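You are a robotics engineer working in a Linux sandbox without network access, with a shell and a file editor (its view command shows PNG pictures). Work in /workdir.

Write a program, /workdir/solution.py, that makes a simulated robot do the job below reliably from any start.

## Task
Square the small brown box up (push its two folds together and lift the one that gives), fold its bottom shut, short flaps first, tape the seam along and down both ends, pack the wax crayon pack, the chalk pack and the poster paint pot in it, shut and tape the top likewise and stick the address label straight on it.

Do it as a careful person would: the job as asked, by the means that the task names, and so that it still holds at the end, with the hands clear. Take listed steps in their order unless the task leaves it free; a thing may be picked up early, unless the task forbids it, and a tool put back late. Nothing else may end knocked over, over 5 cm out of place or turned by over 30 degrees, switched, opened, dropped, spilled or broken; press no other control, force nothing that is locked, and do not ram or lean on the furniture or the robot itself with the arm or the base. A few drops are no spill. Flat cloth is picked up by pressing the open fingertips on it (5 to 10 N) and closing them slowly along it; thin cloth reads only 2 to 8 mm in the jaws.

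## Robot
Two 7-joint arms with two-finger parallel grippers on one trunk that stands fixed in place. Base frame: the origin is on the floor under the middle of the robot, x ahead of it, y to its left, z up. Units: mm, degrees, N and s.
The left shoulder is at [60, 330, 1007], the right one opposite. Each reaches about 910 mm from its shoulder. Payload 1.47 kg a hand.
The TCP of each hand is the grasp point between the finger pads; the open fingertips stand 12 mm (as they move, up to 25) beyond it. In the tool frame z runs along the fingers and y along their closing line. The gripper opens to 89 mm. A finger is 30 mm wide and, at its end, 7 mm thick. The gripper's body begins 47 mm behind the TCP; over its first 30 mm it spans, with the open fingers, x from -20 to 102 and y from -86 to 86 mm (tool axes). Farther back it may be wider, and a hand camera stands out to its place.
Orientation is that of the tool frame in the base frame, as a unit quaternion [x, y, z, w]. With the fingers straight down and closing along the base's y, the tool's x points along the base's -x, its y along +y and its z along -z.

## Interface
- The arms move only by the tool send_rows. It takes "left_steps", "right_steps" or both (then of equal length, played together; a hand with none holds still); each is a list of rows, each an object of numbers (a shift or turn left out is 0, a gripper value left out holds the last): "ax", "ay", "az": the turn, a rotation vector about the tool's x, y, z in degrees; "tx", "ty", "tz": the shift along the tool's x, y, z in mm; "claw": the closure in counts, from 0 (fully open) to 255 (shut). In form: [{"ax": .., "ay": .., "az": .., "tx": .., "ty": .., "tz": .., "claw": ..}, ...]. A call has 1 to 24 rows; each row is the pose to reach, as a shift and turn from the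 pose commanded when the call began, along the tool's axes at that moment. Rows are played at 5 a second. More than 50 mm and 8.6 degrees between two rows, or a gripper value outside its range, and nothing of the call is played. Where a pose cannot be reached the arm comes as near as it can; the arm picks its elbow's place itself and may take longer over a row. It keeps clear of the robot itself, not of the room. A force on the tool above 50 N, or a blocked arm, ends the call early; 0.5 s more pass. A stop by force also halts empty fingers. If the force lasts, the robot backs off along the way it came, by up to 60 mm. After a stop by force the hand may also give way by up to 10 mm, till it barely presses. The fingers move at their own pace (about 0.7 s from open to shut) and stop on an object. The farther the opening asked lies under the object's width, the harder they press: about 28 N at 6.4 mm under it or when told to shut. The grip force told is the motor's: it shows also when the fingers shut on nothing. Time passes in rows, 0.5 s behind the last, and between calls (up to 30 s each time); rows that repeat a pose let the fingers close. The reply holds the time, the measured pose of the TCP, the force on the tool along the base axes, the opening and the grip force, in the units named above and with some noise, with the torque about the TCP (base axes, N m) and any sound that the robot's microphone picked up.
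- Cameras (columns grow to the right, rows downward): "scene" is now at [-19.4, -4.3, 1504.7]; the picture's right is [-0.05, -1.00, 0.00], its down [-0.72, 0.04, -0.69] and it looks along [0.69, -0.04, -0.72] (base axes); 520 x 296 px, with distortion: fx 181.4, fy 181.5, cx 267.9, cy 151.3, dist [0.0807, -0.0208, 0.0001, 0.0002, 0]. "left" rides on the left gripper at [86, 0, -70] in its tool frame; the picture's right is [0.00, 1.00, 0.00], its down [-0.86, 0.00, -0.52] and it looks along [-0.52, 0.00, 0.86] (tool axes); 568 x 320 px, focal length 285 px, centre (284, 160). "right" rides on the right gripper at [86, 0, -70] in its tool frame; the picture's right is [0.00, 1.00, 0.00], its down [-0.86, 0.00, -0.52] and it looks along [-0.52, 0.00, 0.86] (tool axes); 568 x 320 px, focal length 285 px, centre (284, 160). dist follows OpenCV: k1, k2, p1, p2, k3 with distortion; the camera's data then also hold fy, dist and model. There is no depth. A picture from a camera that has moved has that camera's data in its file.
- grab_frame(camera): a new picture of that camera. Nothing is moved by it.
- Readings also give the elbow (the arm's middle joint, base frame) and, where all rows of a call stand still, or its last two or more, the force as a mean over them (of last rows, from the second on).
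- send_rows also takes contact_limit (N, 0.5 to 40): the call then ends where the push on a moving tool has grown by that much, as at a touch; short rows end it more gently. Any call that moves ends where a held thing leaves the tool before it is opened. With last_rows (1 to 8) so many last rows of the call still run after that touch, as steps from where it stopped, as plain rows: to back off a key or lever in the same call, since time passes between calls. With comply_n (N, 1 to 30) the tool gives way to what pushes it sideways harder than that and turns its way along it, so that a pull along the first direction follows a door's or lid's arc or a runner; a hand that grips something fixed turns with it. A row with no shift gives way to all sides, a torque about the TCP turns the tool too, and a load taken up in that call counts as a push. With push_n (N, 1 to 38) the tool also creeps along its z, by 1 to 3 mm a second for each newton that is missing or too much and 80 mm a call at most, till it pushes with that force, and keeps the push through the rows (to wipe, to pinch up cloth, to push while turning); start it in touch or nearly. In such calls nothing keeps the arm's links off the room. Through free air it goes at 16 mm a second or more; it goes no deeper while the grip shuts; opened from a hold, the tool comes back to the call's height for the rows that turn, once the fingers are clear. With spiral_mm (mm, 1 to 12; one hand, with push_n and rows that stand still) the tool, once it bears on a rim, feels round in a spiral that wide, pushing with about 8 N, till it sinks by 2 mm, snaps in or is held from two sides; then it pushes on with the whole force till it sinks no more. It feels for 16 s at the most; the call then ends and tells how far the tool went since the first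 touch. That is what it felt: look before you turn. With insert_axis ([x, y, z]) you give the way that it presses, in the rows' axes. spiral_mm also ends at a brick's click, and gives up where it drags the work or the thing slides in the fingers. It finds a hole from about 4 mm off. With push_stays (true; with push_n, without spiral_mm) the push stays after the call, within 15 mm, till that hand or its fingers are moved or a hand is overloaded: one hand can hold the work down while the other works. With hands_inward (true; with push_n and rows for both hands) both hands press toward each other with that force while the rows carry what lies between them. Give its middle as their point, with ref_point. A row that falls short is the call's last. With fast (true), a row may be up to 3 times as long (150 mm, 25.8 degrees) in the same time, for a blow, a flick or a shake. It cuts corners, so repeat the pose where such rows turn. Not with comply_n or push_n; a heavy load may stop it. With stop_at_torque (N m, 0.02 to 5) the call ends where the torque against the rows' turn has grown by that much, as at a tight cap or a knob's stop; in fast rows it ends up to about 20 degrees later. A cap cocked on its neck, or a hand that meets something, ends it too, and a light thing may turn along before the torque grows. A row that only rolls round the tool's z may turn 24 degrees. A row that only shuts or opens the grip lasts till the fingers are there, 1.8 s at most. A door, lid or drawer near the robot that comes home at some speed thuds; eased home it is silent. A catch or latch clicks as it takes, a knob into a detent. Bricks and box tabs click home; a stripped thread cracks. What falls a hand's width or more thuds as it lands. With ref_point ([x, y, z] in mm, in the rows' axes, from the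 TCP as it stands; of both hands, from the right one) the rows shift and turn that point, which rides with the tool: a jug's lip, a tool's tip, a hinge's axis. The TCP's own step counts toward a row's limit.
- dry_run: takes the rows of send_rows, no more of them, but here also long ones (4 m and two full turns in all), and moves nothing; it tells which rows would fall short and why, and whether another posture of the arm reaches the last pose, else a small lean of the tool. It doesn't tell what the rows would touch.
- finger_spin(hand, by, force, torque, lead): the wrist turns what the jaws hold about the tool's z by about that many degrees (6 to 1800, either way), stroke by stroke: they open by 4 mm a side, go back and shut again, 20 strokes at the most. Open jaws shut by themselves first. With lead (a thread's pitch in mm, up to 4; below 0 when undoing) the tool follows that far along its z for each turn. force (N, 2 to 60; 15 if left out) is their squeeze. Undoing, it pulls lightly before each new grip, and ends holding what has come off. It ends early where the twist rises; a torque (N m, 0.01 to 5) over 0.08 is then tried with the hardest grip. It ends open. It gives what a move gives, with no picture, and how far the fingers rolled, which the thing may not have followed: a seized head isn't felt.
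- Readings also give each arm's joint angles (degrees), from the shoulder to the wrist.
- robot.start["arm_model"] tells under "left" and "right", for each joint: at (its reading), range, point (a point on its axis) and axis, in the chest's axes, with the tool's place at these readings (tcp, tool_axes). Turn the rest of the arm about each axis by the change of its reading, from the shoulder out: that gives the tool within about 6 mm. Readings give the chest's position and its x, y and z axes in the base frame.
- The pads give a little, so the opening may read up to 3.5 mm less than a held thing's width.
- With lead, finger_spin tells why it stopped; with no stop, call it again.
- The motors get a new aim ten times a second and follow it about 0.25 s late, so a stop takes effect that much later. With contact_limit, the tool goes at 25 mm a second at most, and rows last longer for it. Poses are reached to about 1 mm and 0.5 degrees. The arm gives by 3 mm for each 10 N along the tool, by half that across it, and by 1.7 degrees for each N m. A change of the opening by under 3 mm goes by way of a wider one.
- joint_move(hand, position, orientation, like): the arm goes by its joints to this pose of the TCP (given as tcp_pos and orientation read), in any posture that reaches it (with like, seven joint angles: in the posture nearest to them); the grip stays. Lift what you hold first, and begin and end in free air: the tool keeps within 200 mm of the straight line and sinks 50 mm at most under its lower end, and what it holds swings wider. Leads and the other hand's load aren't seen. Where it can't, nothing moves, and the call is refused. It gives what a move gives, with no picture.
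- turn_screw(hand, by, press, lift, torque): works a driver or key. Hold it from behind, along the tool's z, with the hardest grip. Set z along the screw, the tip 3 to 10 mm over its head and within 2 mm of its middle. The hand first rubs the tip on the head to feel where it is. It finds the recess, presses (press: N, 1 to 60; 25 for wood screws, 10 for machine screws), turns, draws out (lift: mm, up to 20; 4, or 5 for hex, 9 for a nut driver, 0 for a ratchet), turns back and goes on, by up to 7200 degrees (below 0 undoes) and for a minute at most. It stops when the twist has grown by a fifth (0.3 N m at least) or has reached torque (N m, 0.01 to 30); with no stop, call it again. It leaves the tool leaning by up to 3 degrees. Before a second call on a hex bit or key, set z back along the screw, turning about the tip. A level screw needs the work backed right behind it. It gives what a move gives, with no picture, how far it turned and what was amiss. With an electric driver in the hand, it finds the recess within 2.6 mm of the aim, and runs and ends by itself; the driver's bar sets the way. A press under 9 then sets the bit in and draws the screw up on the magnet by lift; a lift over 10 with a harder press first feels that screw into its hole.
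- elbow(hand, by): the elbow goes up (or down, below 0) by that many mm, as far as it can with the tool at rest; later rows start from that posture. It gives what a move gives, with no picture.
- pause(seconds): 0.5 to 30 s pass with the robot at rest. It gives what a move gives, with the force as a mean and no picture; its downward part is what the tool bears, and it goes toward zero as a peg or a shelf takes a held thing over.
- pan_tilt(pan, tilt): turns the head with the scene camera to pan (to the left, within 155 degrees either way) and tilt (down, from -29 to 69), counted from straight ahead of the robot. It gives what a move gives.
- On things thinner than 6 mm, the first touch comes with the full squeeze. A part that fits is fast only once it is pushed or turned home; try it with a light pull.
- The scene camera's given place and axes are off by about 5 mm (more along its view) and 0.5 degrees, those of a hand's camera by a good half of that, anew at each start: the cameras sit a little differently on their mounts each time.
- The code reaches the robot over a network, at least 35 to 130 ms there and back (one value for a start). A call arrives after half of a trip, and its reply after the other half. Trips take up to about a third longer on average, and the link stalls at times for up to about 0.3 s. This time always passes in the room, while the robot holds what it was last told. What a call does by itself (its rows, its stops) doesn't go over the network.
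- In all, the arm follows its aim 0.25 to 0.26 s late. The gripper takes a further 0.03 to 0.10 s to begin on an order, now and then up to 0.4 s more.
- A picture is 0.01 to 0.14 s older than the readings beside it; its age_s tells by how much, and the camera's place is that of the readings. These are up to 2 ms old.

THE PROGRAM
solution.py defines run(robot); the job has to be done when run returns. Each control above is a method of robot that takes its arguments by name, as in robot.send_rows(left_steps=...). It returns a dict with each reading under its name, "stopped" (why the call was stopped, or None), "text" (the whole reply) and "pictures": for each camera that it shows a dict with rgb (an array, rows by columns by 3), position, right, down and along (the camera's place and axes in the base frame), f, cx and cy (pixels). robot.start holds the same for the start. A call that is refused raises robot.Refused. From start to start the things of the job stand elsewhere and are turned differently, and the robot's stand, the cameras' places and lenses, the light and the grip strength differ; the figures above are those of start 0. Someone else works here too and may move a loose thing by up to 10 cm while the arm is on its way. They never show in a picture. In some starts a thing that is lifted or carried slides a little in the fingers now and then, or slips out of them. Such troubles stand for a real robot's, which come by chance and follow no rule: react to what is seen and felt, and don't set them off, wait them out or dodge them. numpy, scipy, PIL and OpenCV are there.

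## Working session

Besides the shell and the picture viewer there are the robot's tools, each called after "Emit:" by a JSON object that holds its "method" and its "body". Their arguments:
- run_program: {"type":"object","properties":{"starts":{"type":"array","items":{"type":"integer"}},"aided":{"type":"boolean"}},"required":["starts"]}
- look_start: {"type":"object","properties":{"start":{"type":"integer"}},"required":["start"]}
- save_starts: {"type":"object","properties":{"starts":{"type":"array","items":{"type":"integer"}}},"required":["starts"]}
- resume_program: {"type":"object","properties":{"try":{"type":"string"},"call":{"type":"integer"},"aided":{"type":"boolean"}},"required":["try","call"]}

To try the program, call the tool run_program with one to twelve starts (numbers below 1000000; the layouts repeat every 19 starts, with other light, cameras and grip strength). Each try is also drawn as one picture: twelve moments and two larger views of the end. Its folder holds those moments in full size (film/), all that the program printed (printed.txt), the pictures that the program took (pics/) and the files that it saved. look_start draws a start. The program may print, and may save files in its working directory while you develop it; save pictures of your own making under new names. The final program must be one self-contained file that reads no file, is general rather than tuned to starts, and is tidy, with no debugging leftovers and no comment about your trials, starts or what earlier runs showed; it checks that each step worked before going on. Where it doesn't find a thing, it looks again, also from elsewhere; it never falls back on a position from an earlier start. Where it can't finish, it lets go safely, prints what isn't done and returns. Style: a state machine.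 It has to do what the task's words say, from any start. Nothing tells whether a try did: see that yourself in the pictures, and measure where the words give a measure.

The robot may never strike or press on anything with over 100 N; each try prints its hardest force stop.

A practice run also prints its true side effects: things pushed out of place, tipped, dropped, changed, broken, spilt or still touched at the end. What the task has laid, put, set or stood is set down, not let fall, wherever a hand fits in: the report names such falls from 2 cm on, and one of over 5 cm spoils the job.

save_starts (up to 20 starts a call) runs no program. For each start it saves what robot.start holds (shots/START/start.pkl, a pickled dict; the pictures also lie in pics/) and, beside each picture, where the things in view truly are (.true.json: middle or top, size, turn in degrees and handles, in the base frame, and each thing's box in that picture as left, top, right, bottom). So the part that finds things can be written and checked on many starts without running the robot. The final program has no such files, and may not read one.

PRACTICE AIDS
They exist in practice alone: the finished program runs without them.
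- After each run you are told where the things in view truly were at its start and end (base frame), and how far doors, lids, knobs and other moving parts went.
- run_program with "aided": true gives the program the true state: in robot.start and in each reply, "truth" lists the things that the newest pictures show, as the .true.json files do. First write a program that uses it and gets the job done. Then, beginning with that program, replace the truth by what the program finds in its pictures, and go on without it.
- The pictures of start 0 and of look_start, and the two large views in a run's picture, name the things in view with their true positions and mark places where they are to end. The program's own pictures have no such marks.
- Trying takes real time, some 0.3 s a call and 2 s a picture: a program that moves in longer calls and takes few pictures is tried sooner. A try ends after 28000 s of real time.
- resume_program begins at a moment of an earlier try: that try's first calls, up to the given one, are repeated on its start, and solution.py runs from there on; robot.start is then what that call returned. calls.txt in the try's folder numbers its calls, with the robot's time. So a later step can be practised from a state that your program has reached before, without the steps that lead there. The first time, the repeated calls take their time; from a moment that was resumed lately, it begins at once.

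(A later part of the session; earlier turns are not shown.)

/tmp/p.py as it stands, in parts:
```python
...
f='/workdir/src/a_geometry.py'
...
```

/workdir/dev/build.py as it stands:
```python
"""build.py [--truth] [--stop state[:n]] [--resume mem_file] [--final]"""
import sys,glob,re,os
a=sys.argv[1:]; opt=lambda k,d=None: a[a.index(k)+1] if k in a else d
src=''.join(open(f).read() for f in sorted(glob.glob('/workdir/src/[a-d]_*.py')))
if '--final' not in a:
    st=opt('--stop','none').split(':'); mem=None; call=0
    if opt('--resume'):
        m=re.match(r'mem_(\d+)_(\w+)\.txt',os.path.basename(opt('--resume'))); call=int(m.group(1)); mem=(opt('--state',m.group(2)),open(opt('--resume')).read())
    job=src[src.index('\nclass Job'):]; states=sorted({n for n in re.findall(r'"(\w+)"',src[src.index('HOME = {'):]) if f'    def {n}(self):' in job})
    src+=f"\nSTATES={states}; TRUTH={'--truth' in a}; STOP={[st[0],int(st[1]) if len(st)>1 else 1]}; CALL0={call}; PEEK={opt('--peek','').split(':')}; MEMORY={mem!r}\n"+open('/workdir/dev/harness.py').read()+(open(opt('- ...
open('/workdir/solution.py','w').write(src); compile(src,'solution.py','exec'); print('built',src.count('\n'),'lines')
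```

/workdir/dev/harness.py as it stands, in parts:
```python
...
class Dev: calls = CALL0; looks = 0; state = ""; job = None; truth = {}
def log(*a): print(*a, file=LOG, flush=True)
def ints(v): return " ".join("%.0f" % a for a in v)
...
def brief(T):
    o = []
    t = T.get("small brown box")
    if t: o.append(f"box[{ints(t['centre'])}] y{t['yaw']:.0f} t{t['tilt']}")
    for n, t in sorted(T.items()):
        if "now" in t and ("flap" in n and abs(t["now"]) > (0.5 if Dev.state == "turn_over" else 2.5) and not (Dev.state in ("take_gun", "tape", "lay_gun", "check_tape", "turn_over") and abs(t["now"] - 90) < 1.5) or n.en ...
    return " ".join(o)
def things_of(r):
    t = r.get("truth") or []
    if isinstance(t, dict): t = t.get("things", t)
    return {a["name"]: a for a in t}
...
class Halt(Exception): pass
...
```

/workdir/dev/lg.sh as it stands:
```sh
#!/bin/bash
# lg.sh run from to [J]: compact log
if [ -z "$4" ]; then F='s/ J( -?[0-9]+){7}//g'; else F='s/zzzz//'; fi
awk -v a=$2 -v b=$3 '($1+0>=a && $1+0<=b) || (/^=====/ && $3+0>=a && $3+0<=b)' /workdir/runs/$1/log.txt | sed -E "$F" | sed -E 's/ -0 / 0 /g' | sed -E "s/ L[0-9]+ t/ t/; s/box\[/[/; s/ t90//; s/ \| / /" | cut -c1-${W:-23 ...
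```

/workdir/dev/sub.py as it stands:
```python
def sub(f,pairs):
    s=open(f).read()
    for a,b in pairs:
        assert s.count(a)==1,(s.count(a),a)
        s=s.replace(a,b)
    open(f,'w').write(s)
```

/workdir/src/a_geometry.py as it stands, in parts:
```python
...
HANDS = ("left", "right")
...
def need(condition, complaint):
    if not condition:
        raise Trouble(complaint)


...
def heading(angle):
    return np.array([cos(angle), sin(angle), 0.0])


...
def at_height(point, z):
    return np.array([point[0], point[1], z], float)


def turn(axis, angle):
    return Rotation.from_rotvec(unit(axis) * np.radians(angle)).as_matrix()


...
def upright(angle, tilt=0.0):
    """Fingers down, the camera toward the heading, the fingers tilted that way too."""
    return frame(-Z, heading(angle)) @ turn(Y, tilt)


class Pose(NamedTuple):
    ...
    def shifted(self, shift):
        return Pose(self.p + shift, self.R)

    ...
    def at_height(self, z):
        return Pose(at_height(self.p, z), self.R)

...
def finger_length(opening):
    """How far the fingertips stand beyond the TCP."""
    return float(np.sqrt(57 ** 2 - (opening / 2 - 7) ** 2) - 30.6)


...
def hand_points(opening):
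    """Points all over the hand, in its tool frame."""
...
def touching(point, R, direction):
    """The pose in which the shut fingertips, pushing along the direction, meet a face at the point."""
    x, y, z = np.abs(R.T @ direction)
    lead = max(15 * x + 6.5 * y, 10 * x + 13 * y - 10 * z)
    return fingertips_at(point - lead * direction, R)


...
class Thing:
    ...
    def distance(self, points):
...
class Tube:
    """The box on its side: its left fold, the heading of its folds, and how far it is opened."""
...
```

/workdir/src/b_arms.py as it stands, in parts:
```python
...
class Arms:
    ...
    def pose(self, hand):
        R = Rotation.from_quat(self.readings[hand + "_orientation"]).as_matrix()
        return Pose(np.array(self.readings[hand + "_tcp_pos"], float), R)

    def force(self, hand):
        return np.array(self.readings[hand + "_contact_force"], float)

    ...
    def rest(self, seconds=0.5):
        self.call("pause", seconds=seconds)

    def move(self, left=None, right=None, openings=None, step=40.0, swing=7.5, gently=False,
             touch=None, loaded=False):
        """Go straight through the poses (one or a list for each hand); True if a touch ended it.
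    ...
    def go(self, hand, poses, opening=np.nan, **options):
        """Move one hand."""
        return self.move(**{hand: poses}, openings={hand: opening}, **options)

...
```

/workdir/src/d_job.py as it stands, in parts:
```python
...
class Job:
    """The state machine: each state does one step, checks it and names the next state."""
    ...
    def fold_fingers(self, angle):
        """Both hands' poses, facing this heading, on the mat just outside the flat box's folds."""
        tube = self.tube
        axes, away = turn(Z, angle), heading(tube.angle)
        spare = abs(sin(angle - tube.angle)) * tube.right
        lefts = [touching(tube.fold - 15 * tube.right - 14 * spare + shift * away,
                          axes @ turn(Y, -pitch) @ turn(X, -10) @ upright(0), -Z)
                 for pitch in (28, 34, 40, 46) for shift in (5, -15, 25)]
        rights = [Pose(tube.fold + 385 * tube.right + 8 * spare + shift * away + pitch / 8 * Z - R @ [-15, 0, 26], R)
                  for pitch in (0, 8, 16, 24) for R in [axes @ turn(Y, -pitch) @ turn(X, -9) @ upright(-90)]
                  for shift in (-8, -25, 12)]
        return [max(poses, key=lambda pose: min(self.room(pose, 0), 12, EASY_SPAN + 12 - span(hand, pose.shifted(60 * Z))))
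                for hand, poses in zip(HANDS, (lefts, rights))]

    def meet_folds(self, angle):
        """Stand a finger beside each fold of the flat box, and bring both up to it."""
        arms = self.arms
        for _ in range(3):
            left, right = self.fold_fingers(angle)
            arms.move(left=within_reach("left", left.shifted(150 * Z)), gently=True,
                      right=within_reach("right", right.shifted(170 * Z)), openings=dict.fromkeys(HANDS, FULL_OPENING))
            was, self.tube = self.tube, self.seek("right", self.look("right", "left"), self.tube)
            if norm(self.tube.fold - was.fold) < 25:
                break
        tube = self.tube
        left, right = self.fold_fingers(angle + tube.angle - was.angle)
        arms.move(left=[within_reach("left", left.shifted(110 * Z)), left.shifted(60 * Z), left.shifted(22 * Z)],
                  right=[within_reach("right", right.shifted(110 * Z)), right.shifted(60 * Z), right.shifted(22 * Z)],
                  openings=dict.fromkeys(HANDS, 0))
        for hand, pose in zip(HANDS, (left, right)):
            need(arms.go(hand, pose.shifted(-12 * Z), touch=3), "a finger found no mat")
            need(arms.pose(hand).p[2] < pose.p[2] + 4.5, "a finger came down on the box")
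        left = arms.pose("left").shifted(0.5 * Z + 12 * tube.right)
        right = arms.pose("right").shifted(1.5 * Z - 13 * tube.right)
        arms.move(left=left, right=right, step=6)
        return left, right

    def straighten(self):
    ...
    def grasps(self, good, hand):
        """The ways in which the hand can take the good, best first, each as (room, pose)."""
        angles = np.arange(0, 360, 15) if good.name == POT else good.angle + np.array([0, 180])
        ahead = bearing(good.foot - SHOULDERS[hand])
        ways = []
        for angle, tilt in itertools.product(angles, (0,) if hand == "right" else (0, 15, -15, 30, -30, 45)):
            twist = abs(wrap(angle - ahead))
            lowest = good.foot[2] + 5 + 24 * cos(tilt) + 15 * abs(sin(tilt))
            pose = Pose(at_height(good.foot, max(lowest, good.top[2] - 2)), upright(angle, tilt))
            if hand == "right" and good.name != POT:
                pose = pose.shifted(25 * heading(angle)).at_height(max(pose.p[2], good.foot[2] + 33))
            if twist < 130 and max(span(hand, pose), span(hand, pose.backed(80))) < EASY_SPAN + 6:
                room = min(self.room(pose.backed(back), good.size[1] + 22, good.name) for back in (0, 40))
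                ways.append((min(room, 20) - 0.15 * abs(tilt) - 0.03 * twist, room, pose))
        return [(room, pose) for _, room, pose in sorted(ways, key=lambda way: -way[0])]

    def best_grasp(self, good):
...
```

View /workdir/m.png

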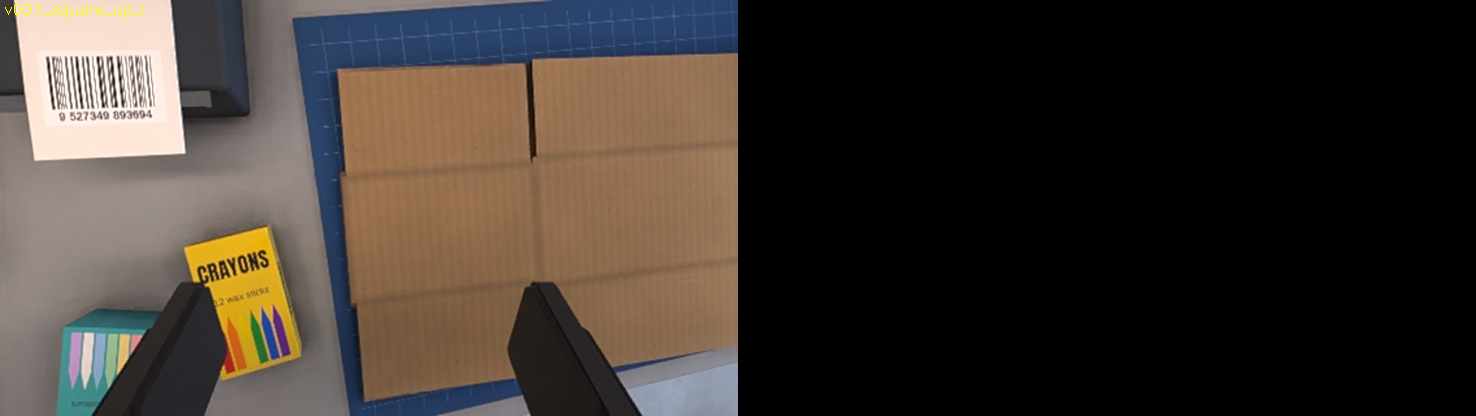

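```bash
cd /workdir; cat > dev/x1.py <<'E'

def square_up(self):
    arms = self.arms; Dev.state = "square_up"
    def st():
        T = things_of(arms.readings); return brief(T), "%.1f" % T.get("small brown box right wall", {"now": -1})["now"], T["small brown box"]["centre"][2]
    left, right = self.meet_folds(self.tube.angle); tube = self.tube
    arms.move(left=[left.shifted(-12 * tube.right), left.shifted(6 * Z - 12 * tube.right)], right=right.shifted(6 * tube.right))
    for up in (2, 4.5):
        arms.move(left=left.shifted(5 * Z + 26 * tube.right), right=right.shifted(32 * tube.right), step=8)
        arms.move(left=left.shifted(up * Z + 26 * tube.right), step=8)
        for sq in (16, 26, 36, 46):
            base = right.shifted((26 - sq) * tube.right)
            arms.go("right", base, step=6, loaded=True); a = st(); f = arms.force("right"), arms.force("left")
            arms.go("right", base.shifted(14 * Z), step=3, loaded=True)
            log("EXP up", up, "sq", sq, "F", ints(f[0]), "/", ints(f[1]), a[1], "->", ints(arms.force("right")), "/", ints(arms.force("left")), *st(), arms.pose("left").p)
            arms.go("right", base, step=3, loaded=True)
        arms.go("right", right.shifted(32 * tube.right), step=6, loaded=True)
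    raise Halt()
Job.square_up = square_up
E
dev/py dev/build.py --resume runs/047_start26/mem_028_square_up.txt --extra dev/x1.py
```

```text
built 1589 lines
```

Emit:
{"method": "resume_program", "body": {"try": "047_start26", "call": 28, "aided": true}}

```text
start 26: the program ran to its end; ended at 120 s after 38 calls; force stops 0; side effects: parcel left is still touched; picture: runs/049_start26/film.png
truly, at the start (base frame, mm): small brown box middle [664.0, -192.0, 734.0], turned -80.0 degrees; wax crayon pack middle [692.0, 10.0, 741.0], turned -84.0 degrees; small brown box inside top [620.0, -199.0, 810.0], turned -80.0 degrees; chalk pack middle [654.0, 100.0, 748.0], turned 76.0 degrees; poster paint pot middle [763.0, 204.0, 758.0], turned 111.0 degrees; address label middle [875.0, 45.0, 805.0], turned -94.0 degrees; small brown box left bottom flap middle [575.0, -172.0, 740.0], turned to 0.0 degrees (shut 90.0, open 0.0); small brown box front bottom flap middle [577.0, -207.0, 734.0], turned to 0.0 degrees (shut 90.0, open 0.0); small brown box left wall middle [658.0, -157.0, 740.0], turned to 2.0 degrees (shut 90.0, open 0.0); small brown box back bottom flap middle [603.0, -355.0, 743.0], turned to 0.0 degrees (shut 90.0, open 0.0)
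truly, at the end (base frame, mm): small brown box middle [716.0, -164.0, 734.0], turned -93.0 degrees; wax crayon pack middle [692.0, 10.0, 741.0], turned -84.0 degrees; small brown box inside top [672.0, -162.0, 810.0], turned -93.0 degrees; chalk pack middle [654.0, 100.0, 748.0], turned 76.0 degrees; address label middle [875.0, 45.0, 805.0], turned -94.0 degrees; small brown box left wall middle [718.0, -129.0, 740.0], turned to 2.0 degrees (shut 90.0, open 0.0); small brown box left bottom flap middle [633.0, -124.0, 740.0], turned to 0.0 degrees (shut 90.0, open 0.0); small brown box front bottom flap middle [627.0, -159.0, 734.0], turned to 0.1 degrees (shut 90.0, open 0.0); small brown box left top flap middle [803.0, -133.0, 740.0], turned to 0.0 degrees (shut 90.0, open 0.0); red tape gun middle [779.0, -549.0, 759.0], turned 20.0 degrees; small brown box right wall middle [706.0, -349.0, 736.0], turned to 2.0 degrees (shut 90.0, open 0.0); small brown box front top flap middle [805.0, -169.0, 734.0], turned to 0.0 degrees (shut 90.0, open 0.0); small brown box right bottom flap middle [622.0, -344.0, 736.0], turned to -0.0 degrees (shut 90.0, open 0.0); small brown box back wall middle [708.0, -314.0, 743.0], turned to 178.0 degrees (shut 90.0, open 0.0); small brown box back bottom flap middle [620.0, -309.0, 743.0], turned to 0.0 degrees (shut 90.0, open 0.0); small brown box back top flap middle [797.0, -318.0, 743.0], turned to 0.0 degrees (shut 90.0, open 0.0)
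truly, parts that move: small brown box left bottom flap turns from 90 (shut) to 0 (open) degrees: 0 at the start, 0 to 0 on the way, 0 at the end; small brown box front bottom flap turns from 90 (shut) to 0 (open) degrees: 0 at the start, 0 to 0.1 on the way, 0.1 at the end; small brown box left wall turns from 90 (shut) to 0 (open) degrees: 2 at the start, 2 to 2 on the way, 2 at the end; small brown box back bottom flap turns from 90 (shut) to 0 (open) degrees: 0 at the start, 0 to 0 on the way, 0 at the end; small brown box right wall turns from 90 (shut) to 0 (open) degrees: 2 at the start, 2 to 2 on the way, 2 at the end; small brown box right bottom flap turns from 90 (shut) to 0 (open) degrees: -0 at the start, -0 to -0 on the way, -0 at the end; small brown box back wall turns from 90 (shut) to 0 (open) degrees: 178 at the start, 178 to 178 on the way, 178 at the end; small brown box left top flap turns from 90 (shut) to 0 (open) degrees: 0 at the start, 0 to 0 on the way, 0 at the end
HALT square_up 66
```

```bash
cd /workdir; grep EXP $(ls -d runs/* | tail -1)/log.txt
```

```text
EXP up 2 sq 16 F 0 -8 0 / 0 4 9 2.0 -> -0 -6 -0 / -0 5 8 box[717 -191 738] y-93 t2 rw=2 2.0 738.0 [696.3 -79.6 767.3]
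EXP up 2 sq 26 F 0 -8 1 / 2 5 8 2.0 -> 0 -7 0 / -0 6 9 box[717 -182 738] y-93 t2 rw=2 2.0 738.0 [696.9 -79.1 767.9]
EXP up 2 sq 36 F 0 -9 -1 / -0 4 8 2.0 -> 0 -8 0 / 1 5 10 box[718 -173 738] y-93 t2 rw=2 2.0 738.0 [696.9 -78.9 768.7]
EXP up 2 sq 46 F -0 -9 -1 / 1 4 9 2.0 -> -1 -9 -1 / -1 7 11 box[718 -163 738] y-93 t2 rw=2 2.0 738.0 [697.3 -79.  769.1]
EXP up 4.5 sq 16 F 0 -0 0 / 4 2 14 2.0 -> 1 -1 0 / 3 3 14 box[717 -165 734] y-93 t0 rw=2 2.0 734.0 [695.2 -81.9 768.1]
EXP up 4.5 sq 26 F 0 -1 1 / 2 4 14 2.0 -> 1 0 1 / 2 3 14 box[717 -166 734] y-93 t0 rw=2 2.0 734.0 [695.1 -82.1 768.1]
EXP up 4.5 sq 36 F 0 -4 0 / 2 3 15 2.0 -> 0 0 1 / 3 4 14 box[717 -166 734] y-93 t0 rw=2 2.0 734.0 [695.  -82.3 768.1]
EXP up 4.5 sq 46 F 0 -11 0 / 1 5 15 2.0 -> -1 -9 -2 / -0 6 16 box[716 -164 737] y-93 t2 rw=2 2.0 737.0 [694.8 -80.1 769.2]
```

```bash
cd /workdir; cat > dev/x1.py <<'E'

def square_up(self):
    arms = self.arms; Dev.state = "square_up"
    def st():
        T = things_of(arms.readings); return brief(T), "%.1f" % T.get("small brown box right wall", {"now": -1})["now"], T["small brown box"]["centre"][2]
    left, right = self.meet_folds(self.tube.angle); tube = self.tube
    arms.move(left=[left.shifted(-14 * tube.right), left.shifted(2.5 * Z - 14 * tube.right)], right=right.shifted(26 * tube.right), step=5)
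    for up in (2.2, 3.7):
        arms.move(left=left.shifted(2.5 * Z + 16 * tube.right), right=right.shifted(26 * tube.right), step=8)
        arms.move(left=left.shifted(up * Z + 16 * tube.right), step=8)
        for sq in (16, 26, 36, 46):
            base = right.shifted((16 - sq) * tube.right)
            arms.go("right", base, step=6, loaded=True); a = st(); f = arms.force("right"), arms.force("left")
            arms.go("right", base.shifted(14 * Z), step=3, loaded=True)
            log("EXP up", up, "sq", sq, "F", ints(f[0]), "/", ints(f[1]), a[1], "->", ints(arms.force("right")), "/", ints(arms.force("left")), *st(), arms.pose("left").p)
            arms.go("right", base, step=3, loaded=True)
        arms.go("right", right.shifted(26 * tube.right), step=6, loaded=True)
    raise Halt()
Job.square_up = square_up
E
dev/py dev/build.py --resume runs/047_start26/mem_028_square_up.txt --extra dev/x1.py
```

```text
built 1589 lines
```

Emit:
{"method": "resume_program", "body": {"try": "047_start26", "call": 28, "aided": true}}

```text
start 26: the program ran to its end; ended at 122 s after 38 calls; force stops 0; side effects: none; picture: runs/050_start26/film.png
truly, at the start (base frame, mm): small brown box middle [664.0, -192.0, 734.0], turned -80.0 degrees; wax crayon pack middle [692.0, 10.0, 741.0], turned -84.0 degrees; small brown box inside top [620.0, -199.0, 810.0], turned -80.0 degrees; chalk pack middle [654.0, 100.0, 748.0], turned 76.0 degrees; poster paint pot middle [763.0, 204.0, 758.0], turned 111.0 degrees; address label middle [875.0, 45.0, 805.0], turned -94.0 degrees; small brown box left bottom flap middle [575.0, -172.0, 740.0], turned to 0.0 degrees (shut 90.0, open 0.0); small brown box front bottom flap middle [577.0, -207.0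, 734.0], turned to 0.0 degrees (shut 90.0, open 0.0); small brown box left wall middle [658.0, -157.0, 740.0], turned to 2.0 degrees (shut 90.0, open 0.0); small brown box back bottom flap middle [603.0, -355.0, 743.0], turned to 0.0 degrees (shut 90.0, open 0.0)
truly, at the end (base frame, mm): small brown box middle [716.0, -193.0, 734.0], turned -92.0 degrees; wax crayon pack middle [692.0, 10.0, 741.0], turned -84.0 degrees; small brown box inside top [671.0, -191.0, 810.0], turned -92.0 degrees; chalk pack middle [654.0, 100.0, 748.0], turned 76.0 degrees; address label middle [875.0, 45.0, 805.0], turned -94.0 degrees; small brown box left wall middle [717.0, -158.0, 740.0], turned to 2.0 degrees (shut 90.0, open 0.0); small brown box right wall middle [709.0, -378.0, 736.0], turned to 2.0 degrees (shut 90.0, open 0.0); small brown box left bottom flap middle [632.0, -155.0, 740.0], turned to 0.0 degrees (shut 90.0, open 0.0); small brown box right bottom flap middle [624.0, -375.0, 736.0], turned to -0.0 degrees (shut 90.0, open 0.0); red tape gun middle [779.0, -549.0, 759.0], turned 20.0 degrees; small brown box back wall middle [710.0, -342.0, 743.0], turned to 178.0 degrees (shut 90.0, open 0.0); small brown box front bottom flap middle [627.0, -190.0, 734.0], turned to 0.0 degrees (shut 90.0, open 0.0); small brown box right top flap middle [794.0, -381.0, 736.0], turned to -0.0 degrees (shut 90.0, open 0.0); small brown box left top flap middle [802.0, -161.0, 740.0], turned to 0.0 degrees (shut 90.0, open 0.0); small brown box back bottom flap middle [622.0, -339.0, 743.0], turned to 0.0 degrees (shut 90.0, open 0.0); small brown box front top flap middle [804.0, -196.0, 734.0], turned to 0.0 degrees (shut 90.0, open 0.0)
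truly, parts that move: small brown box left bottom flap turns from 90 (shut) to 0 (open) degrees: 0 at the start, 0 to 0 on the way, 0 at the end; small brown box front bottom flap turns from 90 (shut) to 0 (open) degrees: 0 at the start, 0 to 0 on the way, 0 at the end; small brown box left wall turns from 90 (shut) to 0 (open) degrees: 2 at the start, 2 to 2.2 on the way, 2 at the end; small brown box back bottom flap turns from 90 (shut) to 0 (open) degrees: 0 at the start, 0 to 0 on the way, 0 at the end; small brown box right wall turns from 90 (shut) to 0 (open) degrees: 2 at the start, 2 to 2.1 on the way, 2 at the end; small brown box right bottom flap turns from 90 (shut) to 0 (open) degrees: -0 at the start, -0 to -0 on the way, -0 at the end; small brown box back wall turns from 90 (shut) to 0 (open) degrees: 178 at the start, 177.9 to 178 on the way, 178 at the end; small brown box left top flap turns from 90 (shut) to 0 (open) degrees: 0 at the start, 0 to 0 on the way, 0 at the end
HALT square_up 66
```

```bash
cd /workdir; grep EXP $(ls -d runs/* | tail -1)/log.txt
```

```text
EXP up 2.2 sq 16 F -0 -9 0 / 1 8 3 2.0 -> 0 -8 0 / -0 8 2 box[718 -183 738] y-93 t2 rw=2 2.0 738.0 [698.7 -63.5 762. ]
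EXP up 2.2 sq 26 F -0 -13 -1 / 0 12 3 2.0 -> 0 -14 0 / -1 14 2 box[719 -178 738] y-93 t2 rw=2 2.0 738.0 [700.3 -58.7 761.9]
EXP up 2.2 sq 36 F -1 -18 -0 / 1 18 3 2.0 -> -1 -17 0 / 1 18 3 box[720 -173 738] y-93 t2 rw=2 2.0 738.0 [702.1 -54.6 762.1]
EXP up 2.2 sq 46 F -0 -23 -1 / 1 21 5 2.0 -> -0 -21 1 / 1 22 4 box[722 -168 738] y-94 t2 rw=2 2.1 738.0 [703.9 -50.6 762.4]
EXP up 3.7 sq 16 F -0 -8 -0 / 0 8 2 2.0 -> -0 -8 -0 / 0 8 1 box[718 -183 738] y-93 t2 rw=2 2.0 738.0 [698.3 -64.2 763. ]
EXP up 3.7 sq 26 F 0 -13 -0 / -0 12 2 2.1 -> 1 -12 0 / 0 11 3 box[719 -178 738] y-93 t2 rw=2 2.1 738.0 [699.6 -60.2 763. ]
EXP up 3.7 sq 36 F -2 -18 -1 / -0 16 3 2.0 -> -1 -16 1 / 0 17 3 box[720 -174 738] y-93 t2 rw=2 2.1 738.0 [701.2 -56.1 763. ]
EXP up 3.7 sq 46 F -0 -23 -1 / 1 20 5 2.1 -> -0 -21 1 / -0 22 6 box[721 -169 738] y-93 t2 rw=2 2.1 738.0 [702.9 -51.3 763.1]
```

```bash
cd /workdir; cat > dev/x1.py <<'E'

def square_up(self):
    arms = self.arms; Dev.state = "square_up"
    def st():
        T = things_of(arms.readings); return "%.1f" % T.get("small brown box right wall", {"now": -1})["now"]
    def tube_now():
        t = things_of(arms.readings)["small brown box"]
        return Tube(at_height(np.array(t["centre"]) - 112 * heading(t["yaw"]), 732), t["yaw"] + 90)
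    left, right = self.meet_folds(self.tube.angle); tube = self.tube
    log("pitch", np.degrees(np.arcsin(left.R[0, 2])), np.degrees(np.arcsin(right.R[0, 2])))
    LP, RP = np.degrees(np.arcsin(left.R[0, 2])), np.degrees(np.arcsin(right.R[0, 2]))
    def corner(R, direction):
        c = np.array([[x, y, finger_length(0)] for x in (-15, 15) for y in (-6.5, 6.5)]) @ R.T
        return c[np.argmax(c @ (direction - 0.5 * Z))]
    arms.move(left=[left.shifted(-14 * tube.right), left.shifted(2.5 * Z - 14 * tube.right)], right=right.shifted(30 * tube.right), step=5)
    for roll, lup, lean, rup in VARIANTS:
        arms.move(left=arms.pose("left").shifted(-15 * tube.right + 10 * Z), right=arms.pose("right").shifted(25 * tube.right + 10 * Z), step=8)
        tube = tube_now(); A = turn(Z, tube.angle)
        RL = A @ turn(Y, -LP) @ turn(X, -10) @ upright(0) @ turn(Z, -roll)
        RR = A @ turn(Y, -RP) @ turn(X, lean) @ upright(-90)
        goal = at_height(tube.fold, 732) + (tube.fold[1] + 85) * tube.right
        L = Pose(goal + lup * Z - corner(RL, tube.right), RL); Rr = Pose(goal + 374 * tube.right + rup * Z - corner(RR, -tube.right), RR)
        off = max(0, tube.fold[1] + 85) + 8
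        arms.move(left=L.shifted(-off * tube.right + 10 * Z), right=Rr.shifted(20 * tube.right + 10 * Z))
        arms.move(left=L.shifted(-off * tube.right + 2 * Z), right=Rr.shifted(20 * tube.right), step=5)
        arms.move(left=L, step=8); out = []
        for sq in (16, 28, 40, 54, 68):
            base = Rr.shifted(-sq * tube.right)
            arms.go("right", base, step=6, loaded=True); a = st(); f = arms.force("right")
            arms.go("right", base.shifted(14 * Z), step=3, loaded=True); b = st()
            out.append("%.0fN %s>%s" % (-f[1], a, b))
            if float(b) > 5 or -f[1] > 38: break
            arms.go("right", base, step=3, loaded=True)
        log("EXP", (roll, lup, lean, rup), *out, arms.pose("left").p[2] - L.p[2], arms.pose("right").p[2] - Rr.p[2])
        arms.go("right", Rr.shifted(10 * tube.right + 14 * Z), step=6, loaded=True); arms.rest(3); log("EXP   after", st())
    raise Halt()
VARIANTS = [(0, 1, -9, 2), (0, 1, -18, 2), (14, 1, -9, 2), (14, 2.5, -9, 2), (0, 1, 10, 8), (14, 2, 10, 8), (14, 2, 10, 6), (0, 1, -9, 2)]
Job.square_up = square_up
E
dev/py dev/build.py --resume runs/047_start26/mem_028_square_up.txt --extra dev/x1.py
```

```text
built 1608 lines
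```

Emit:
{"method": "resume_program", "body": {"try": "047_start26", "call": 28, "aided": true}}

```text
start 26: the program ran to its end; ended at 292 s after 136 calls; force stops 0; side effects: none; picture: runs/051_start26/film.png
truly, at the start (base frame, mm): small brown box middle [664.0, -192.0, 734.0], turned -80.0 degrees; wax crayon pack middle [692.0, 10.0, 741.0], turned -84.0 degrees; small brown box inside top [620.0, -199.0, 810.0], turned -80.0 degrees; chalk pack middle [654.0, 100.0, 748.0], turned 76.0 degrees; poster paint pot middle [763.0, 204.0, 758.0], turned 111.0 degrees; address label middle [875.0, 45.0, 805.0], turned -94.0 degrees; small brown box left bottom flap middle [575.0, -172.0, 740.0], turned to 0.0 degrees (shut 90.0, open 0.0); small brown box front bottom flap middle [577.0, -207.0, 734.0], turned to 0.0 degrees (shut 90.0, open 0.0); small brown box left wall middle [658.0, -157.0, 740.0], turned to 2.0 degrees (shut 90.0, open 0.0); small brown box back bottom flap middle [603.0, -355.0, 743.0], turned to 0.0 degrees (shut 90.0, open 0.0)
truly, at the end (base frame, mm): small brown box middle [713.0, -195.0, 734.0], turned -93.0 degrees; wax crayon pack middle [692.0, 10.0, 741.0], turned -84.0 degrees; small brown box inside top [669.0, -193.0, 810.0], turned -93.0 degrees; chalk pack middle [654.0, 100.0, 748.0], turned 76.0 degrees; address label middle [875.0, 45.0, 805.0], turned -94.0 degrees; small brown box left wall middle [715.0, -160.0, 740.0], turned to 2.0 degrees (shut 90.0, open 0.0); small brown box right wall middle [703.0, -380.0, 736.0], turned to 2.0 degrees (shut 90.0, open 0.0); small brown box left top flap middle [800.0, -165.0, 740.0], turned to 0.0 degrees (shut 90.0, open 0.0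); small brown box left bottom flap middle [630.0, -156.0, 740.0], turned to 0.0 degrees (shut 90.0, open 0.0); red tape gun middle [779.0, -549.0, 759.0], turned 20.0 degrees; small brown box right bottom flap middle [618.0, -375.0, 736.0], turned to -0.0 degrees (shut 90.0, open 0.0); small brown box back wall middle [705.0, -345.0, 743.0], turned to 178.0 degrees (shut 90.0, open 0.0); small brown box right top flap middle [788.0, -385.0, 736.0], turned to -0.0 degrees (shut 90.0, open 0.0); small brown box front top flap middle [802.0, -200.0, 734.0], turned to 0.2 degrees (shut 90.0, open 0.0); small brown box front bottom flap middle [624.0, -190.0, 734.0], turned to 0.2 degrees (shut 90.0, open 0.0); small brown box back bottom flap middle [616.0, -340.0, 743.0], turned to 0.1 degrees (shut 90.0, open 0.0)
truly, parts that move: small brown box left bottom flap turns from 90 (shut) to 0 (open) degrees: 0 at the start, 0 to 0 on the way, 0 at the end; small brown box front bottom flap turns from 90 (shut) to 0 (open) degrees: 0 at the start, 0 to 0.2 on the way, 0.2 at the end; small brown box left wall turns from 90 (shut) to 0 (open) degrees: 2 at the start, 2 to 8.1 on the way, 2 at the end; small brown box back bottom flap turns from 90 (shut) to 0 (open) degrees: 0 at the start, 0 to 0.1 on the way, 0.1 at the end; small brown box right wall turns from 90 (shut) to 0 (open) degrees: 2 at the start, 2 to 8.1 on the way, 2 at the end; small brown box right bottom flap turns from 90 (shut) to 0 (open) degrees: -0 at the start, -0 to -0 on the way, -0 at the end; small brown box back wall turns from 90 (shut) to 0 (open) degrees: 178 at the start, 171.9 to 178 on the way, 178 at the end; small brown box left top flap turns from 90 (shut) to 0 (open) degrees: 0 at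 the start, 0 to 0 on the way, 0 at the end
HALT square_up 164
```

```bash
cd /workdir; grep "EXP\|pitch" $(ls -d runs/* | tail -1)/log.txt
```

```text
pitch 26.813252201914388 -0.40074351402552594
EXP (0, 1, -9, 2) 6N 2.0>2.0 12N 2.0>2.0 17N 2.0>2.0 24N 2.0>7.7 -0.6832457957272027 15.259878606391794
EXP   after 2.0
EXP (0, 1, -18, 2) 6N 2.0>2.0 14N 2.0>2.0 18N 2.0>7.0 -0.8832457957271345 13.42244846667711
EXP   after 2.0
EXP (14, 1, -9, 2) 6N 2.0>2.0 12N 2.0>2.0 17N 2.0>2.0 23N 2.0>2.0 30N 2.2>7.9 1.2595321624543203 15.659878606391885
EXP   after 2.0
EXP (14, 2.5, -9, 2) 6N 2.0>2.0 12N 2.0>2.0 18N 2.0>2.0 23N 2.0>2.0 30N 2.0>2.0 -0.24046783754567969 0.3598786063918169
EXP   after 2.0
EXP (0, 1, 10, 8) 6N 2.0>2.0 11N 2.3>6.9 0.0167542042728428 14.685799971149095
EXP   after 2.0
EXP (14, 2, 10, 8) 5N 2.0>2.0 10N 2.2>5.4 -0.640467837545657 14.48579997114905
EXP   after 2.0
EXP (14, 2, 10, 6) 5N 2.0>2.0 11N 2.1>2.1 16N 2.2>2.2 22N 2.6>8.1 0.2595321624543203 16.185799971149095
EXP   after 2.0
EXP (0, 1, -9, 2) 5N 2.0>2.0 13N 2.0>2.0 18N 2.0>2.0 24N 2.0>7.6 -0.8832457957271345 14.759878606391794
EXP   after 2.0
```

```bash
cd /workdir; python3 - <<'E'
s=open('/workdir/dev/x1.py').read()
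s=s.replace("for roll, lup, lean, rup in VARIANTS","for llean, roll, lup, lean, rup in VARIANTS").replace("turn(X, -10)","turn(X, -llean)").replace("(roll, lup, lean, rup)","(llean, roll, lup, lean, rup)")
s=s.replace("(16, 28, 40, 54, 68)","(22, 29, 36, 44, 54, 68)")
s=s[:s.index("VARIANTS = [")]+"VARIANTS = [(10,0,1,-18,2),(10,0,1,-26,2),(20,0,1,-18,2),(20,0,2.5,-18,2),(10,-10,1,-18,2),(10,0,2.5,-18,2),(10,10,1,-18,2),(10,0,1,-18,6),(3,0,1,-18,2),(10,0,1,-14,2)]\nJob.square_up = square_up\n"
open('/workdir/dev/x1.py','w').write(s)
E
dev/py dev/build.py --resume runs/047_start26/mem_028_square_up.txt --extra dev/x1.py
```

```text
built 1608 lines
```

Emit:
{"method": "resume_program", "body": {"try": "047_start26", "call": 28, "aided": true}}

```text
start 26: the program ran to its end; ended at 401 s after 209 calls; force stops 0; side effects: none; picture: runs/052_start26/film.png
truly, at the start (base frame, mm): small brown box middle [664.0, -192.0, 734.0], turned -80.0 degrees; wax crayon pack middle [692.0, 10.0, 741.0], turned -84.0 degrees; small brown box inside top [620.0, -199.0, 810.0], turned -80.0 degrees; chalk pack middle [654.0, 100.0, 748.0], turned 76.0 degrees; poster paint pot middle [763.0, 204.0, 758.0], turned 111.0 degrees; address label middle [875.0, 45.0, 805.0], turned -94.0 degrees; small brown box left bottom flap middle [575.0, -172.0, 740.0], turned to 0.0 degrees (shut 90.0, open 0.0); small brown box front bottom flap middle [577.0, -207.0, 734.0], turned to 0.0 degrees (shut 90.0, open 0.0); small brown box left wall middle [658.0, -157.0, 740.0], turned to 2.0 degrees (shut 90.0, open 0.0); small brown box back bottom flap middle [603.0, -355.0, 743.0], turned to 0.0 degrees (shut 90.0, open 0.0)
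truly, at the end (base frame, mm): small brown box middle [715.0, -195.0, 734.0], turned -91.0 degrees; wax crayon pack middle [692.0, 10.0, 741.0], turned -84.0 degrees; small brown box inside top [670.0, -195.0, 810.0], turned -91.0 degrees; chalk pack middle [654.0, 100.0, 748.0], turned 76.0 degrees; address label middle [875.0, 45.0, 805.0], turned -94.0 degrees; small brown box left wall middle [715.0, -160.0, 740.0], turned to 2.0 degrees (shut 90.0, open 0.0); small brown box right wall middle [712.0, -381.0, 736.0], turned to 2.0 degrees (shut 90.0, open 0.0); red tape gun middle [779.0, -550.0, 759.0], turned 20.0 degrees; small brown box left top flap middle [800.0, -162.0, 740.0], turned to 0.0 degrees (shut 90.0, open 0.0); small brown box left bottom flap middle [630.0, -159.0, 740.0], turned to 0.0 degrees (shut 90.0, open 0.0); small brown box right bottom flap middle [627.0, -379.0, 736.0], turned to -0.0 degrees (shut 90.0, open 0.0); small brown box back wall middle [712.0, -345.0, 743.0], turned to 178.0 degrees (shut 90.0, open 0.0); small brown box right top flap middle [797.0, -382.0, 736.0], turned to 0.1 degrees (shut 90.0, open 0.0); small brown box front top flap middle [803.0, -197.0, 734.0], turned to 0.0 degrees (shut 90.0, open 0.0); small brown box front bottom flap middle [626.0, -194.0, 734.0], turned to 0.0 degrees (shut 90.0, open 0.0); small brown box back bottom flap middle [623.0, -344.0, 743.0], turned to 0.2 degrees (shut 90.0, open 0.0)
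truly, parts that move: small brown box left bottom flap turns from 90 (shut) to 0 (open) degrees: 0 at the start, 0 to 0 on the way, 0 at the end; small brown box front bottom flap turns from 90 (shut) to 0 (open) degrees: 0 at the start, 0 to 0 on the way, 0 at the end; small brown box left wall turns from 90 (shut) to 0 (open) degrees: 2 at the start, 2 to 7.4 on the way, 2 at the end; small brown box back bottom flap turns from 90 (shut) to 0 (open) degrees: 0 at the start, 0 to 0.2 on the way, 0.2 at the end; small brown box right wall turns from 90 (shut) to 0 (open) degrees: 2 at the start, 2 to 7.4 on the way, 2 at the end; small brown box right bottom flap turns from 90 (shut) to 0 (open) degrees: -0 at the start, -0 to -0 on the way, -0 at the end; small brown box back wall turns from 90 (shut) to 0 (open) degrees: 178 at the start, 172.6 to 178 on the way, 178 at the end; small brown box left top flap turns from 90 (shut) to 0 (open) degrees: 0 at the start, 0 to 0 on the way, 0 at the end
HALT square_up 237
```

```bash
cd /workdir; grep "EXP (" $(ls -d runs/* | tail -1)/log.txt | sed -E 's/([0-9]\.[0-9])[0-9]+/\1/g'
```

```text
EXP (10, 0, 1, -18, 2) 9N 2.0>2.0 13N 2.0>2.0 16N 2.0>2.0 20N 2.0>7.4 -0.7 16.6
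EXP (10, 0, 1, -26, 2) 11N 2.0>2.0 2N 2.0>2.0 3N 2.0>2.0 4N 2.0>2.0 4N 2.0>2.0 4N 2.0>2.0 0.3 5.7
EXP (20, 0, 1, -18, 2) 11N 2.0>2.0 14N 2.0>2.0 17N 2.0>2.0 20N 2.0>7.3 0.8 15.2
EXP (20, 0, 2.5, -18, 2) 9N 2.0>2.0 12N 2.0>2.0 16N 2.0>2.0 18N 2.0>2.0 23N 2.0>2.0 31N 2.0>2.1 0.2 1.4
EXP (10, -10, 1, -18, 2) 10N 2.0>2.0 12N 2.0>2.0 16N 2.0>2.0 20N 2.0>2.0 24N 2.0>2.0 31N 2.0>2.0 1.0 1.6
EXP (10, 0, 2.5, -18, 2) 9N 2.0>2.0 12N 2.0>2.0 15N 2.0>2.0 20N 2.0>2.0 24N 2.0>2.0 31N 2.0>2.0 0.2 1.3
EXP (10, 10, 1, -18, 2) 10N 2.0>2.0 14N 2.0>2.0 16N 2.0>2.0 21N 2.0>7.3 -0.0 14.9
EXP (10, 0, 1, -18, 6) 10N 2.0>2.0 14N 2.0>2.0 17N 2.0>2.0 20N 2.0>7.4 -0.7 15.4
EXP (3, 0, 1, -18, 2) 12N 2.0>2.0 14N 2.0>2.0 18N 2.0>2.0 22N 2.0>2.0 26N 2.0>7.2 -0.6 13.7
EXP (10, 0, 1, -14, 2) 9N 2.0>2.0 13N 2.0>2.0 17N 2.0>2.0 21N 2.0>7.4 -0.5 15.4
```

```bash
cd /workdir; cat > /tmp/s.py <<'E'
from sub import sub
f='/workdir/src/d_job.py'
s=open(f).read()
a=s.index("        rights = [Pose(tube.fold"); b=s.index("        return [max(poses")
s=s[:a]+'''        rights = [touching(tube.fold + 402 * tube.right + 8 * spare + shift * away,
                           axes @ turn(Y, -pitch) @ turn(X, 2) @ upright(-90), -Z)
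                  for pitch in (0, 8, 16, 24) for shift in (-8, -25, 12)]
'''+s[b:]
open(f,'w').write(s)
sub(f,[('''        for hand, pose in zip(HANDS, (left, right)):
            need(arms.go(hand, pose.shifted(-12 * Z), touch=3), "a finger found no mat")
            need(arms.pose(hand).p[2] < pose.p[2] + 4.5, "a finger came down on the box")
        left = arms.pose("left").shifted(0.5 * Z + 12 * tube.right)
        right = arms.pose("right").shifted(1.5 * Z - 13 * tube.right)
        arms.move(left=left, right=right, step=6)
        return left, right
''','''        ways = []
        for hand, pose, height, gap in (("left", left, 0.5, 12), ("right", right, 8, -13)):
            need(arms.go(hand, pose.shifted(-12 * Z), touch=3), "a finger found no mat")
            landed = arms.pose(hand)
            log("landed", hand, landed.p[2] - pose.p[2], arms.force(hand), self.mat.distance(hand_points(0) @ pose.R.T + pose.p))
            need(landed.p[2] < pose.p[2] + 4.5, "a finger came down on the box")
            if self.mat.distance(hand_points(0) @ pose.R.T + pose.p) > 1:
                height += self.mat.size[2]
            ways.append([landed.shifted(height * Z), landed.shifted(height * Z + gap * tube.right)])
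        arms.move(*ways, step=6)
        return [way[-1] for way in ways]
'''),
])
E
dev/py /tmp/s.py; dev/py dev/build.py --resume runs/047_start26/mem_028_square_up.txt --stop stand_up
```

```text
built 1574 lines
```

Emit:
{"method": "resume_program", "body": {"try": "047_start26", "call": 28, "aided": true}}

```text
start 26: the program ran to its end; ended at 108 s after 19 calls; force stops 0; side effects: none; picture: runs/053_start26/film.png
truly, at the start (base frame, mm): small brown box middle [664.0, -192.0, 734.0], turned -80.0 degrees; wax crayon pack middle [692.0, 10.0, 741.0], turned -84.0 degrees; small brown box inside top [620.0, -199.0, 810.0], turned -80.0 degrees; chalk pack middle [654.0, 100.0, 748.0], turned 76.0 degrees; poster paint pot middle [763.0, 204.0, 758.0], turned 111.0 degrees; address label middle [875.0, 45.0, 805.0], turned -94.0 degrees; small brown box left bottom flap middle [575.0, -172.0, 740.0], turned to 0.0 degrees (shut 90.0, open 0.0); small brown box front bottom flap middle [577.0, -207.0, 734.0], turned to 0.0 degrees (shut 90.0, open 0.0); small brown box left wall middle [658.0, -157.0, 740.0], turned to 2.0 degrees (shut 90.0, open 0.0); small brown box back bottom flap middle [603.0, -355.0, 743.0], turned to 0.0 degrees (shut 90.0, open 0.0)
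truly, at the end (base frame, mm): small brown box middle [716.0, -180.0, 734.0], turned -94.0 degrees; wax crayon pack middle [692.0, 10.0, 741.0], turned -84.0 degrees; small brown box inside top [671.0, -178.0, 810.0], turned -94.0 degrees; chalk pack middle [654.0, 100.0, 748.0], turned 76.0 degrees; poster paint pot middle [763.0, 204.0, 758.0], turned 111.0 degrees; address label middle [875.0, 45.0, 805.0], turned -94.0 degrees; small brown box back wall middle [708.0, -299.0, 829.0], turned to 142.5 degrees (shut 90.0, open 0.0); small brown box back bottom flap middle [620.0, -294.0, 829.0], turned to 0.0 degrees (shut 90.0, open 0.0); small brown box back top flap middle [797.0, -305.0, 829.0], turned to 0.0 degrees (shut 90.0, open 0.0); small brown box left wall middle [719.0, -129.0, 783.0], turned to 37.5 degrees (shut 90.0, open 0.0); small brown box left bottom flap middle [634.0, -124.0, 782.0], turned to 1.5 degrees (shut 90.0, open 0.0); small brown box right bottom flap middle [621.0, -345.0, 780.0], turned to -0.0 degrees (shut 90.0, open 0.0); small brown box left top flap middle [804.0, -134.0, 783.0], turned to 0.0 degrees (shut 90.0, open 0.0); small brown box front bottom flap middle [627.0, -175.0, 734.0], turned to 0.1 degrees (shut 90.0, open 0.0); small brown box front top flap middle [805.0, -186.0, 734.0], turned to 0.0 degrees (shut 90.0, open 0.0); small yellow t-shirt middle [781.0, 560.0, 737.0]
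truly, parts that move: small brown box left bottom flap turns from 90 (shut) to 0 (open) degrees: 0 at the start, 0 to 3.2 on the way, 1.5 at the end; small brown box front bottom flap turns from 90 (shut) to 0 (open) degrees: 0 at the start, 0 to 0.1 on the way, 0.1 at the end; small brown box left wall turns from 90 (shut) to 0 (open) degrees: 2 at the start, 2 to 88.2 on the way, 37.5 at the end; small brown box back bottom flap turns from 90 (shut) to 0 (open) degrees: 0 at the start, 0 to 0 on the way, 0 at the end; small brown box right wall turns from 90 (shut) to 0 (open) degrees: 2 at the start, 2 to 88.2 on the way, 37.5 at the end; small brown box right bottom flap turns from 90 (shut) to 0 (open) degrees: -0 at the start, -0 to -0 on the way, -0 at the end; small brown box back wall turns from 90 (shut) to 0 (open) degrees: 178 at the start, 91.8 to 178 on the way, 142.5 at the end; small brown box left top flap turns from 90 (shut) to 0 (open) degrees: 0 at the start, 0 to 0 on the way, 0 at the end
HALT stand_up 47
```

```bash
cd /workdir; r=$(ls runs | tail -1); grep landed runs/$r/log.txt; dev/lg.sh $r 32 60
```

```text
landed left -2.9191891548671265 [-0.1  0.8  0.2] 1.9931891261796864
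landed right -1.8762156110199157 [-0.3  0.8  0.8] 0.34899496702496435
32 t70 |l 698 -42 786 F 0 1 0 w0 |r 692 -466 782 F 0 0 0 w0 [715 -177 734] y-93 t0 rw=2
33 t72 |l 697 -44 760 F 0 1 0 w0 [715 -177 734] y-93 t0 rw=2 TOUCH
34 t74 |r 693 -466 757 F 0 1 1 w0 [715 -177 734] y-93 t0 rw=2 TOUCH
35 t76 |l 696 -56 762 F 0 0 0 w0 |r 693 -454 763 F 0 0 0 w0 [715 -177 734] y-93 t0 rw=2
36 t78 |r 693 -440 764 F 1 -11 0 w0 |(l F 0 11 2) [718 -166 734] y-94 t0 rw=2
37 t79 |r 693 -430 765 F 0 -23 0 w0 |(l F -1 22 4) [720 -156 734] y-94 t0 rw=3
38 t82 |r 695 -424 799 F 0 -21 3 w0 |(l F 0 21 4) [721 -155 734] y-94 t0 rw=16
39 t85 |r 698 -393 871 F 0 -8 5 w0 |(l F 0 11 3) [718 -169 734] y-94 t0 rw=49
40 t87 |r 702 -334 909 F 1 -8 7 w0 |(l F -2 12 7) [717 -203 734] y-93 t0 lb=3 rw=88
41 t92 |(l F -2 12 7) |(r F 1 -7 8) [717 -204 734] y-93 t0 lb=3 rw=88
42 t95 |r 694 -440 865 F 0 1 0 w0 [716 -180 734] y-94 t0 rw=38
43 t100 [716 -180 734] y-94 t0 rw=38
44 t102 |l 696 -46 811 F 1 1 1 w0 |r 693 -460 945 F 0 1 0 w0 [716 -180 734] y-94 t0 rw=38
45 t107 |l 591 322 1056 F 0 -1 0 w89 |r 678 -224 1076 F 0 0 -1 w89 [716 -180 734] y-94 t0 rw=38
46 t108 |l 590 330 1059 F -1 0 0 w89 |r 678 -218 1077 F 1 0 -0 w89 [716 -180 734] y-94 t0 rw=38
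47 LOOK v047_square_up_r [716 -180 734] y-94 t0
47 SEE box sup 0.82 712 -257 732 a-3.6 opened 39 err -0.2 -1.9 0.4 37.2 BIG cpu 0.1
```

```bash
cd /workdir; python3 - <<'E'
s=open('/workdir/dev/x1.py').read()
s=s.replace("arms.move(left=L, step=8); out = []","arms.move(left=L, right=Rr.shifted(2 * tube.right), step=8); out = []; log('EXP err', arms.pose('left').p[2] - L.p[2], arms.pose('right').p[2] - Rr.p[2]); Rr0 = Rr; Rr = Rr.shifted((Rr.p[2] - arms.pose('right').p[2]) * Z)")
s=s.replace("(22, 29, 36, 44, 54, 68)","(24, 33, 43, 55, 68)").replace("if float(b) > 5 or -f[1] > 38: break","""if float(b) > 5:
                arms.go("right", Rr.shifted(-66 * tube.right + 14 * Z), step=5, loaded=True); out.append("then %s %s" % (ints(arms.force("right")), st())); break""")
s=s.replace("    arms.move(left=[left.shifted(-14 * tube.right), left.shifted(2.5 * Z - 14 * tube.right)], right=right.shifted(30 * tube.right), step=5)\n","")
s=s[:s.index("VARIANTS = [")]+"VARIANTS = [(10,0,2.5,2,2),(10,0,2.5,2,4),(10,0,2.5,2,6),(10,0,2.5,2,7.5),(10,0,0,2,4),(10,0,0,2,6),(10,0,0,-3,6),(10,0,2.5,-3,6),(10,0,0,2,9)]\nJob.square_up = square_up\n"
open('/workdir/dev/x1.py','w').write(s)
E
dev/py dev/build.py --resume runs/047_start26/mem_028_square_up.txt --extra dev/x1.py
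```

```text
built 1612 lines
```

Emit:
{"method": "resume_program", "body": {"try": "047_start26", "call": 28, "aided": true}}

```text
start 26: the program ran to its end; ended at 337 s after 160 calls; force stops 0; side effects: none; picture: runs/054_start26/film.png
truly, at the start (base frame, mm): small brown box middle [664.0, -192.0, 734.0], turned -80.0 degrees; wax crayon pack middle [692.0, 10.0, 741.0], turned -84.0 degrees; small brown box inside top [620.0, -199.0, 810.0], turned -80.0 degrees; chalk pack middle [654.0, 100.0, 748.0], turned 76.0 degrees; poster paint pot middle [763.0, 204.0, 758.0], turned 111.0 degrees; address label middle [875.0, 45.0, 805.0], turned -94.0 degrees; small brown box left bottom flap middle [575.0, -172.0, 740.0], turned to 0.0 degrees (shut 90.0, open 0.0); small brown box front bottom flap middle [577.0, -207.0, 734.0], turned to 0.0 degrees (shut 90.0, open 0.0); small brown box left wall middle [658.0, -157.0, 740.0], turned to 2.0 degrees (shut 90.0, open 0.0); small brown box back bottom flap middle [603.0, -355.0, 743.0], turned to 0.0 degrees (shut 90.0, open 0.0)
truly, at the end (base frame, mm): small brown box middle [710.0, -195.0, 734.0], turned -93.0 degrees; wax crayon pack middle [681.0, 22.0, 741.0], turned -77.0 degrees; small brown box inside top [665.0, -193.0, 810.0], turned -93.0 degrees; chalk pack middle [654.0, 100.0, 748.0], turned 76.0 degrees; address label middle [875.0, 45.0, 805.0], turned -94.0 degrees; small brown box left wall middle [711.0, -160.0, 740.0], turned to 2.0 degrees (shut 90.0, open 0.0); small brown box right wall middle [702.0, -380.0, 736.0], turned to 2.0 degrees (shut 90.0, open 0.0); red tape gun middle [779.0, -549.0, 759.0], turned 20.0 degrees; small brown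 box left top flap middle [796.0, -164.0, 740.0], turned to 0.0 degrees (shut 90.0, open 0.0); small brown box left bottom flap middle [627.0, -156.0, 740.0], turned to 0.1 degrees (shut 90.0, open 0.0); small brown box right top flap middle [786.0, -384.0, 736.0], turned to -0.0 degrees (shut 90.0, open 0.0); small brown box right bottom flap middle [617.0, -376.0, 736.0], turned to -0.1 degrees (shut 90.0, open 0.0); small brown box back wall middle [703.0, -345.0, 743.0], turned to 178.0 degrees (shut 90.0, open 0.0); small brown box front top flap middle [799.0, -199.0, 734.0], turned to 0.1 degrees (shut 90.0, open 0.0); small brown box front bottom flap middle [621.0, -191.0, 734.0], turned to 0.1 degrees (shut 90.0, open 0.0); small brown box back top flap middle [792.0, -349.0, 743.0], turned to 0.1 degrees (shut 90.0, open 0.0)
truly, parts that move: small brown box left bottom flap turns from 90 (shut) to 0 (open) degrees: 0 at the start, 0 to 0.1 on the way, 0.1 at the end; small brown box front bottom flap turns from 90 (shut) to 0 (open) degrees: 0 at the start, 0 to 0.1 on the way, 0.1 at the end; small brown box left wall turns from 90 (shut) to 0 (open) degrees: 2 at the start, 2 to 8.8 on the way, 2 at the end; small brown box back bottom flap turns from 90 (shut) to 0 (open) degrees: 0 at the start, 0 to 0 on the way, 0 at the end; small brown box right wall turns from 90 (shut) to 0 (open) degrees: 2 at the start, 2 to 8.8 on the way, 2 at the end; small brown box right bottom flap turns from 90 (shut) to 0 (open) degrees: -0 at the start, -0.1 to -0 on the way, -0.1 at the end; small brown box back wall turns from 90 (shut) to 0 (open) degrees: 178 at the start, 171.2 to 178 on the way, 178 at the end; small brown box left top flap turns from 90 (shut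) to 0 (open) degrees: 0 at the start, 0 to 0 on the way, 0 at the end
HALT square_up 188
```

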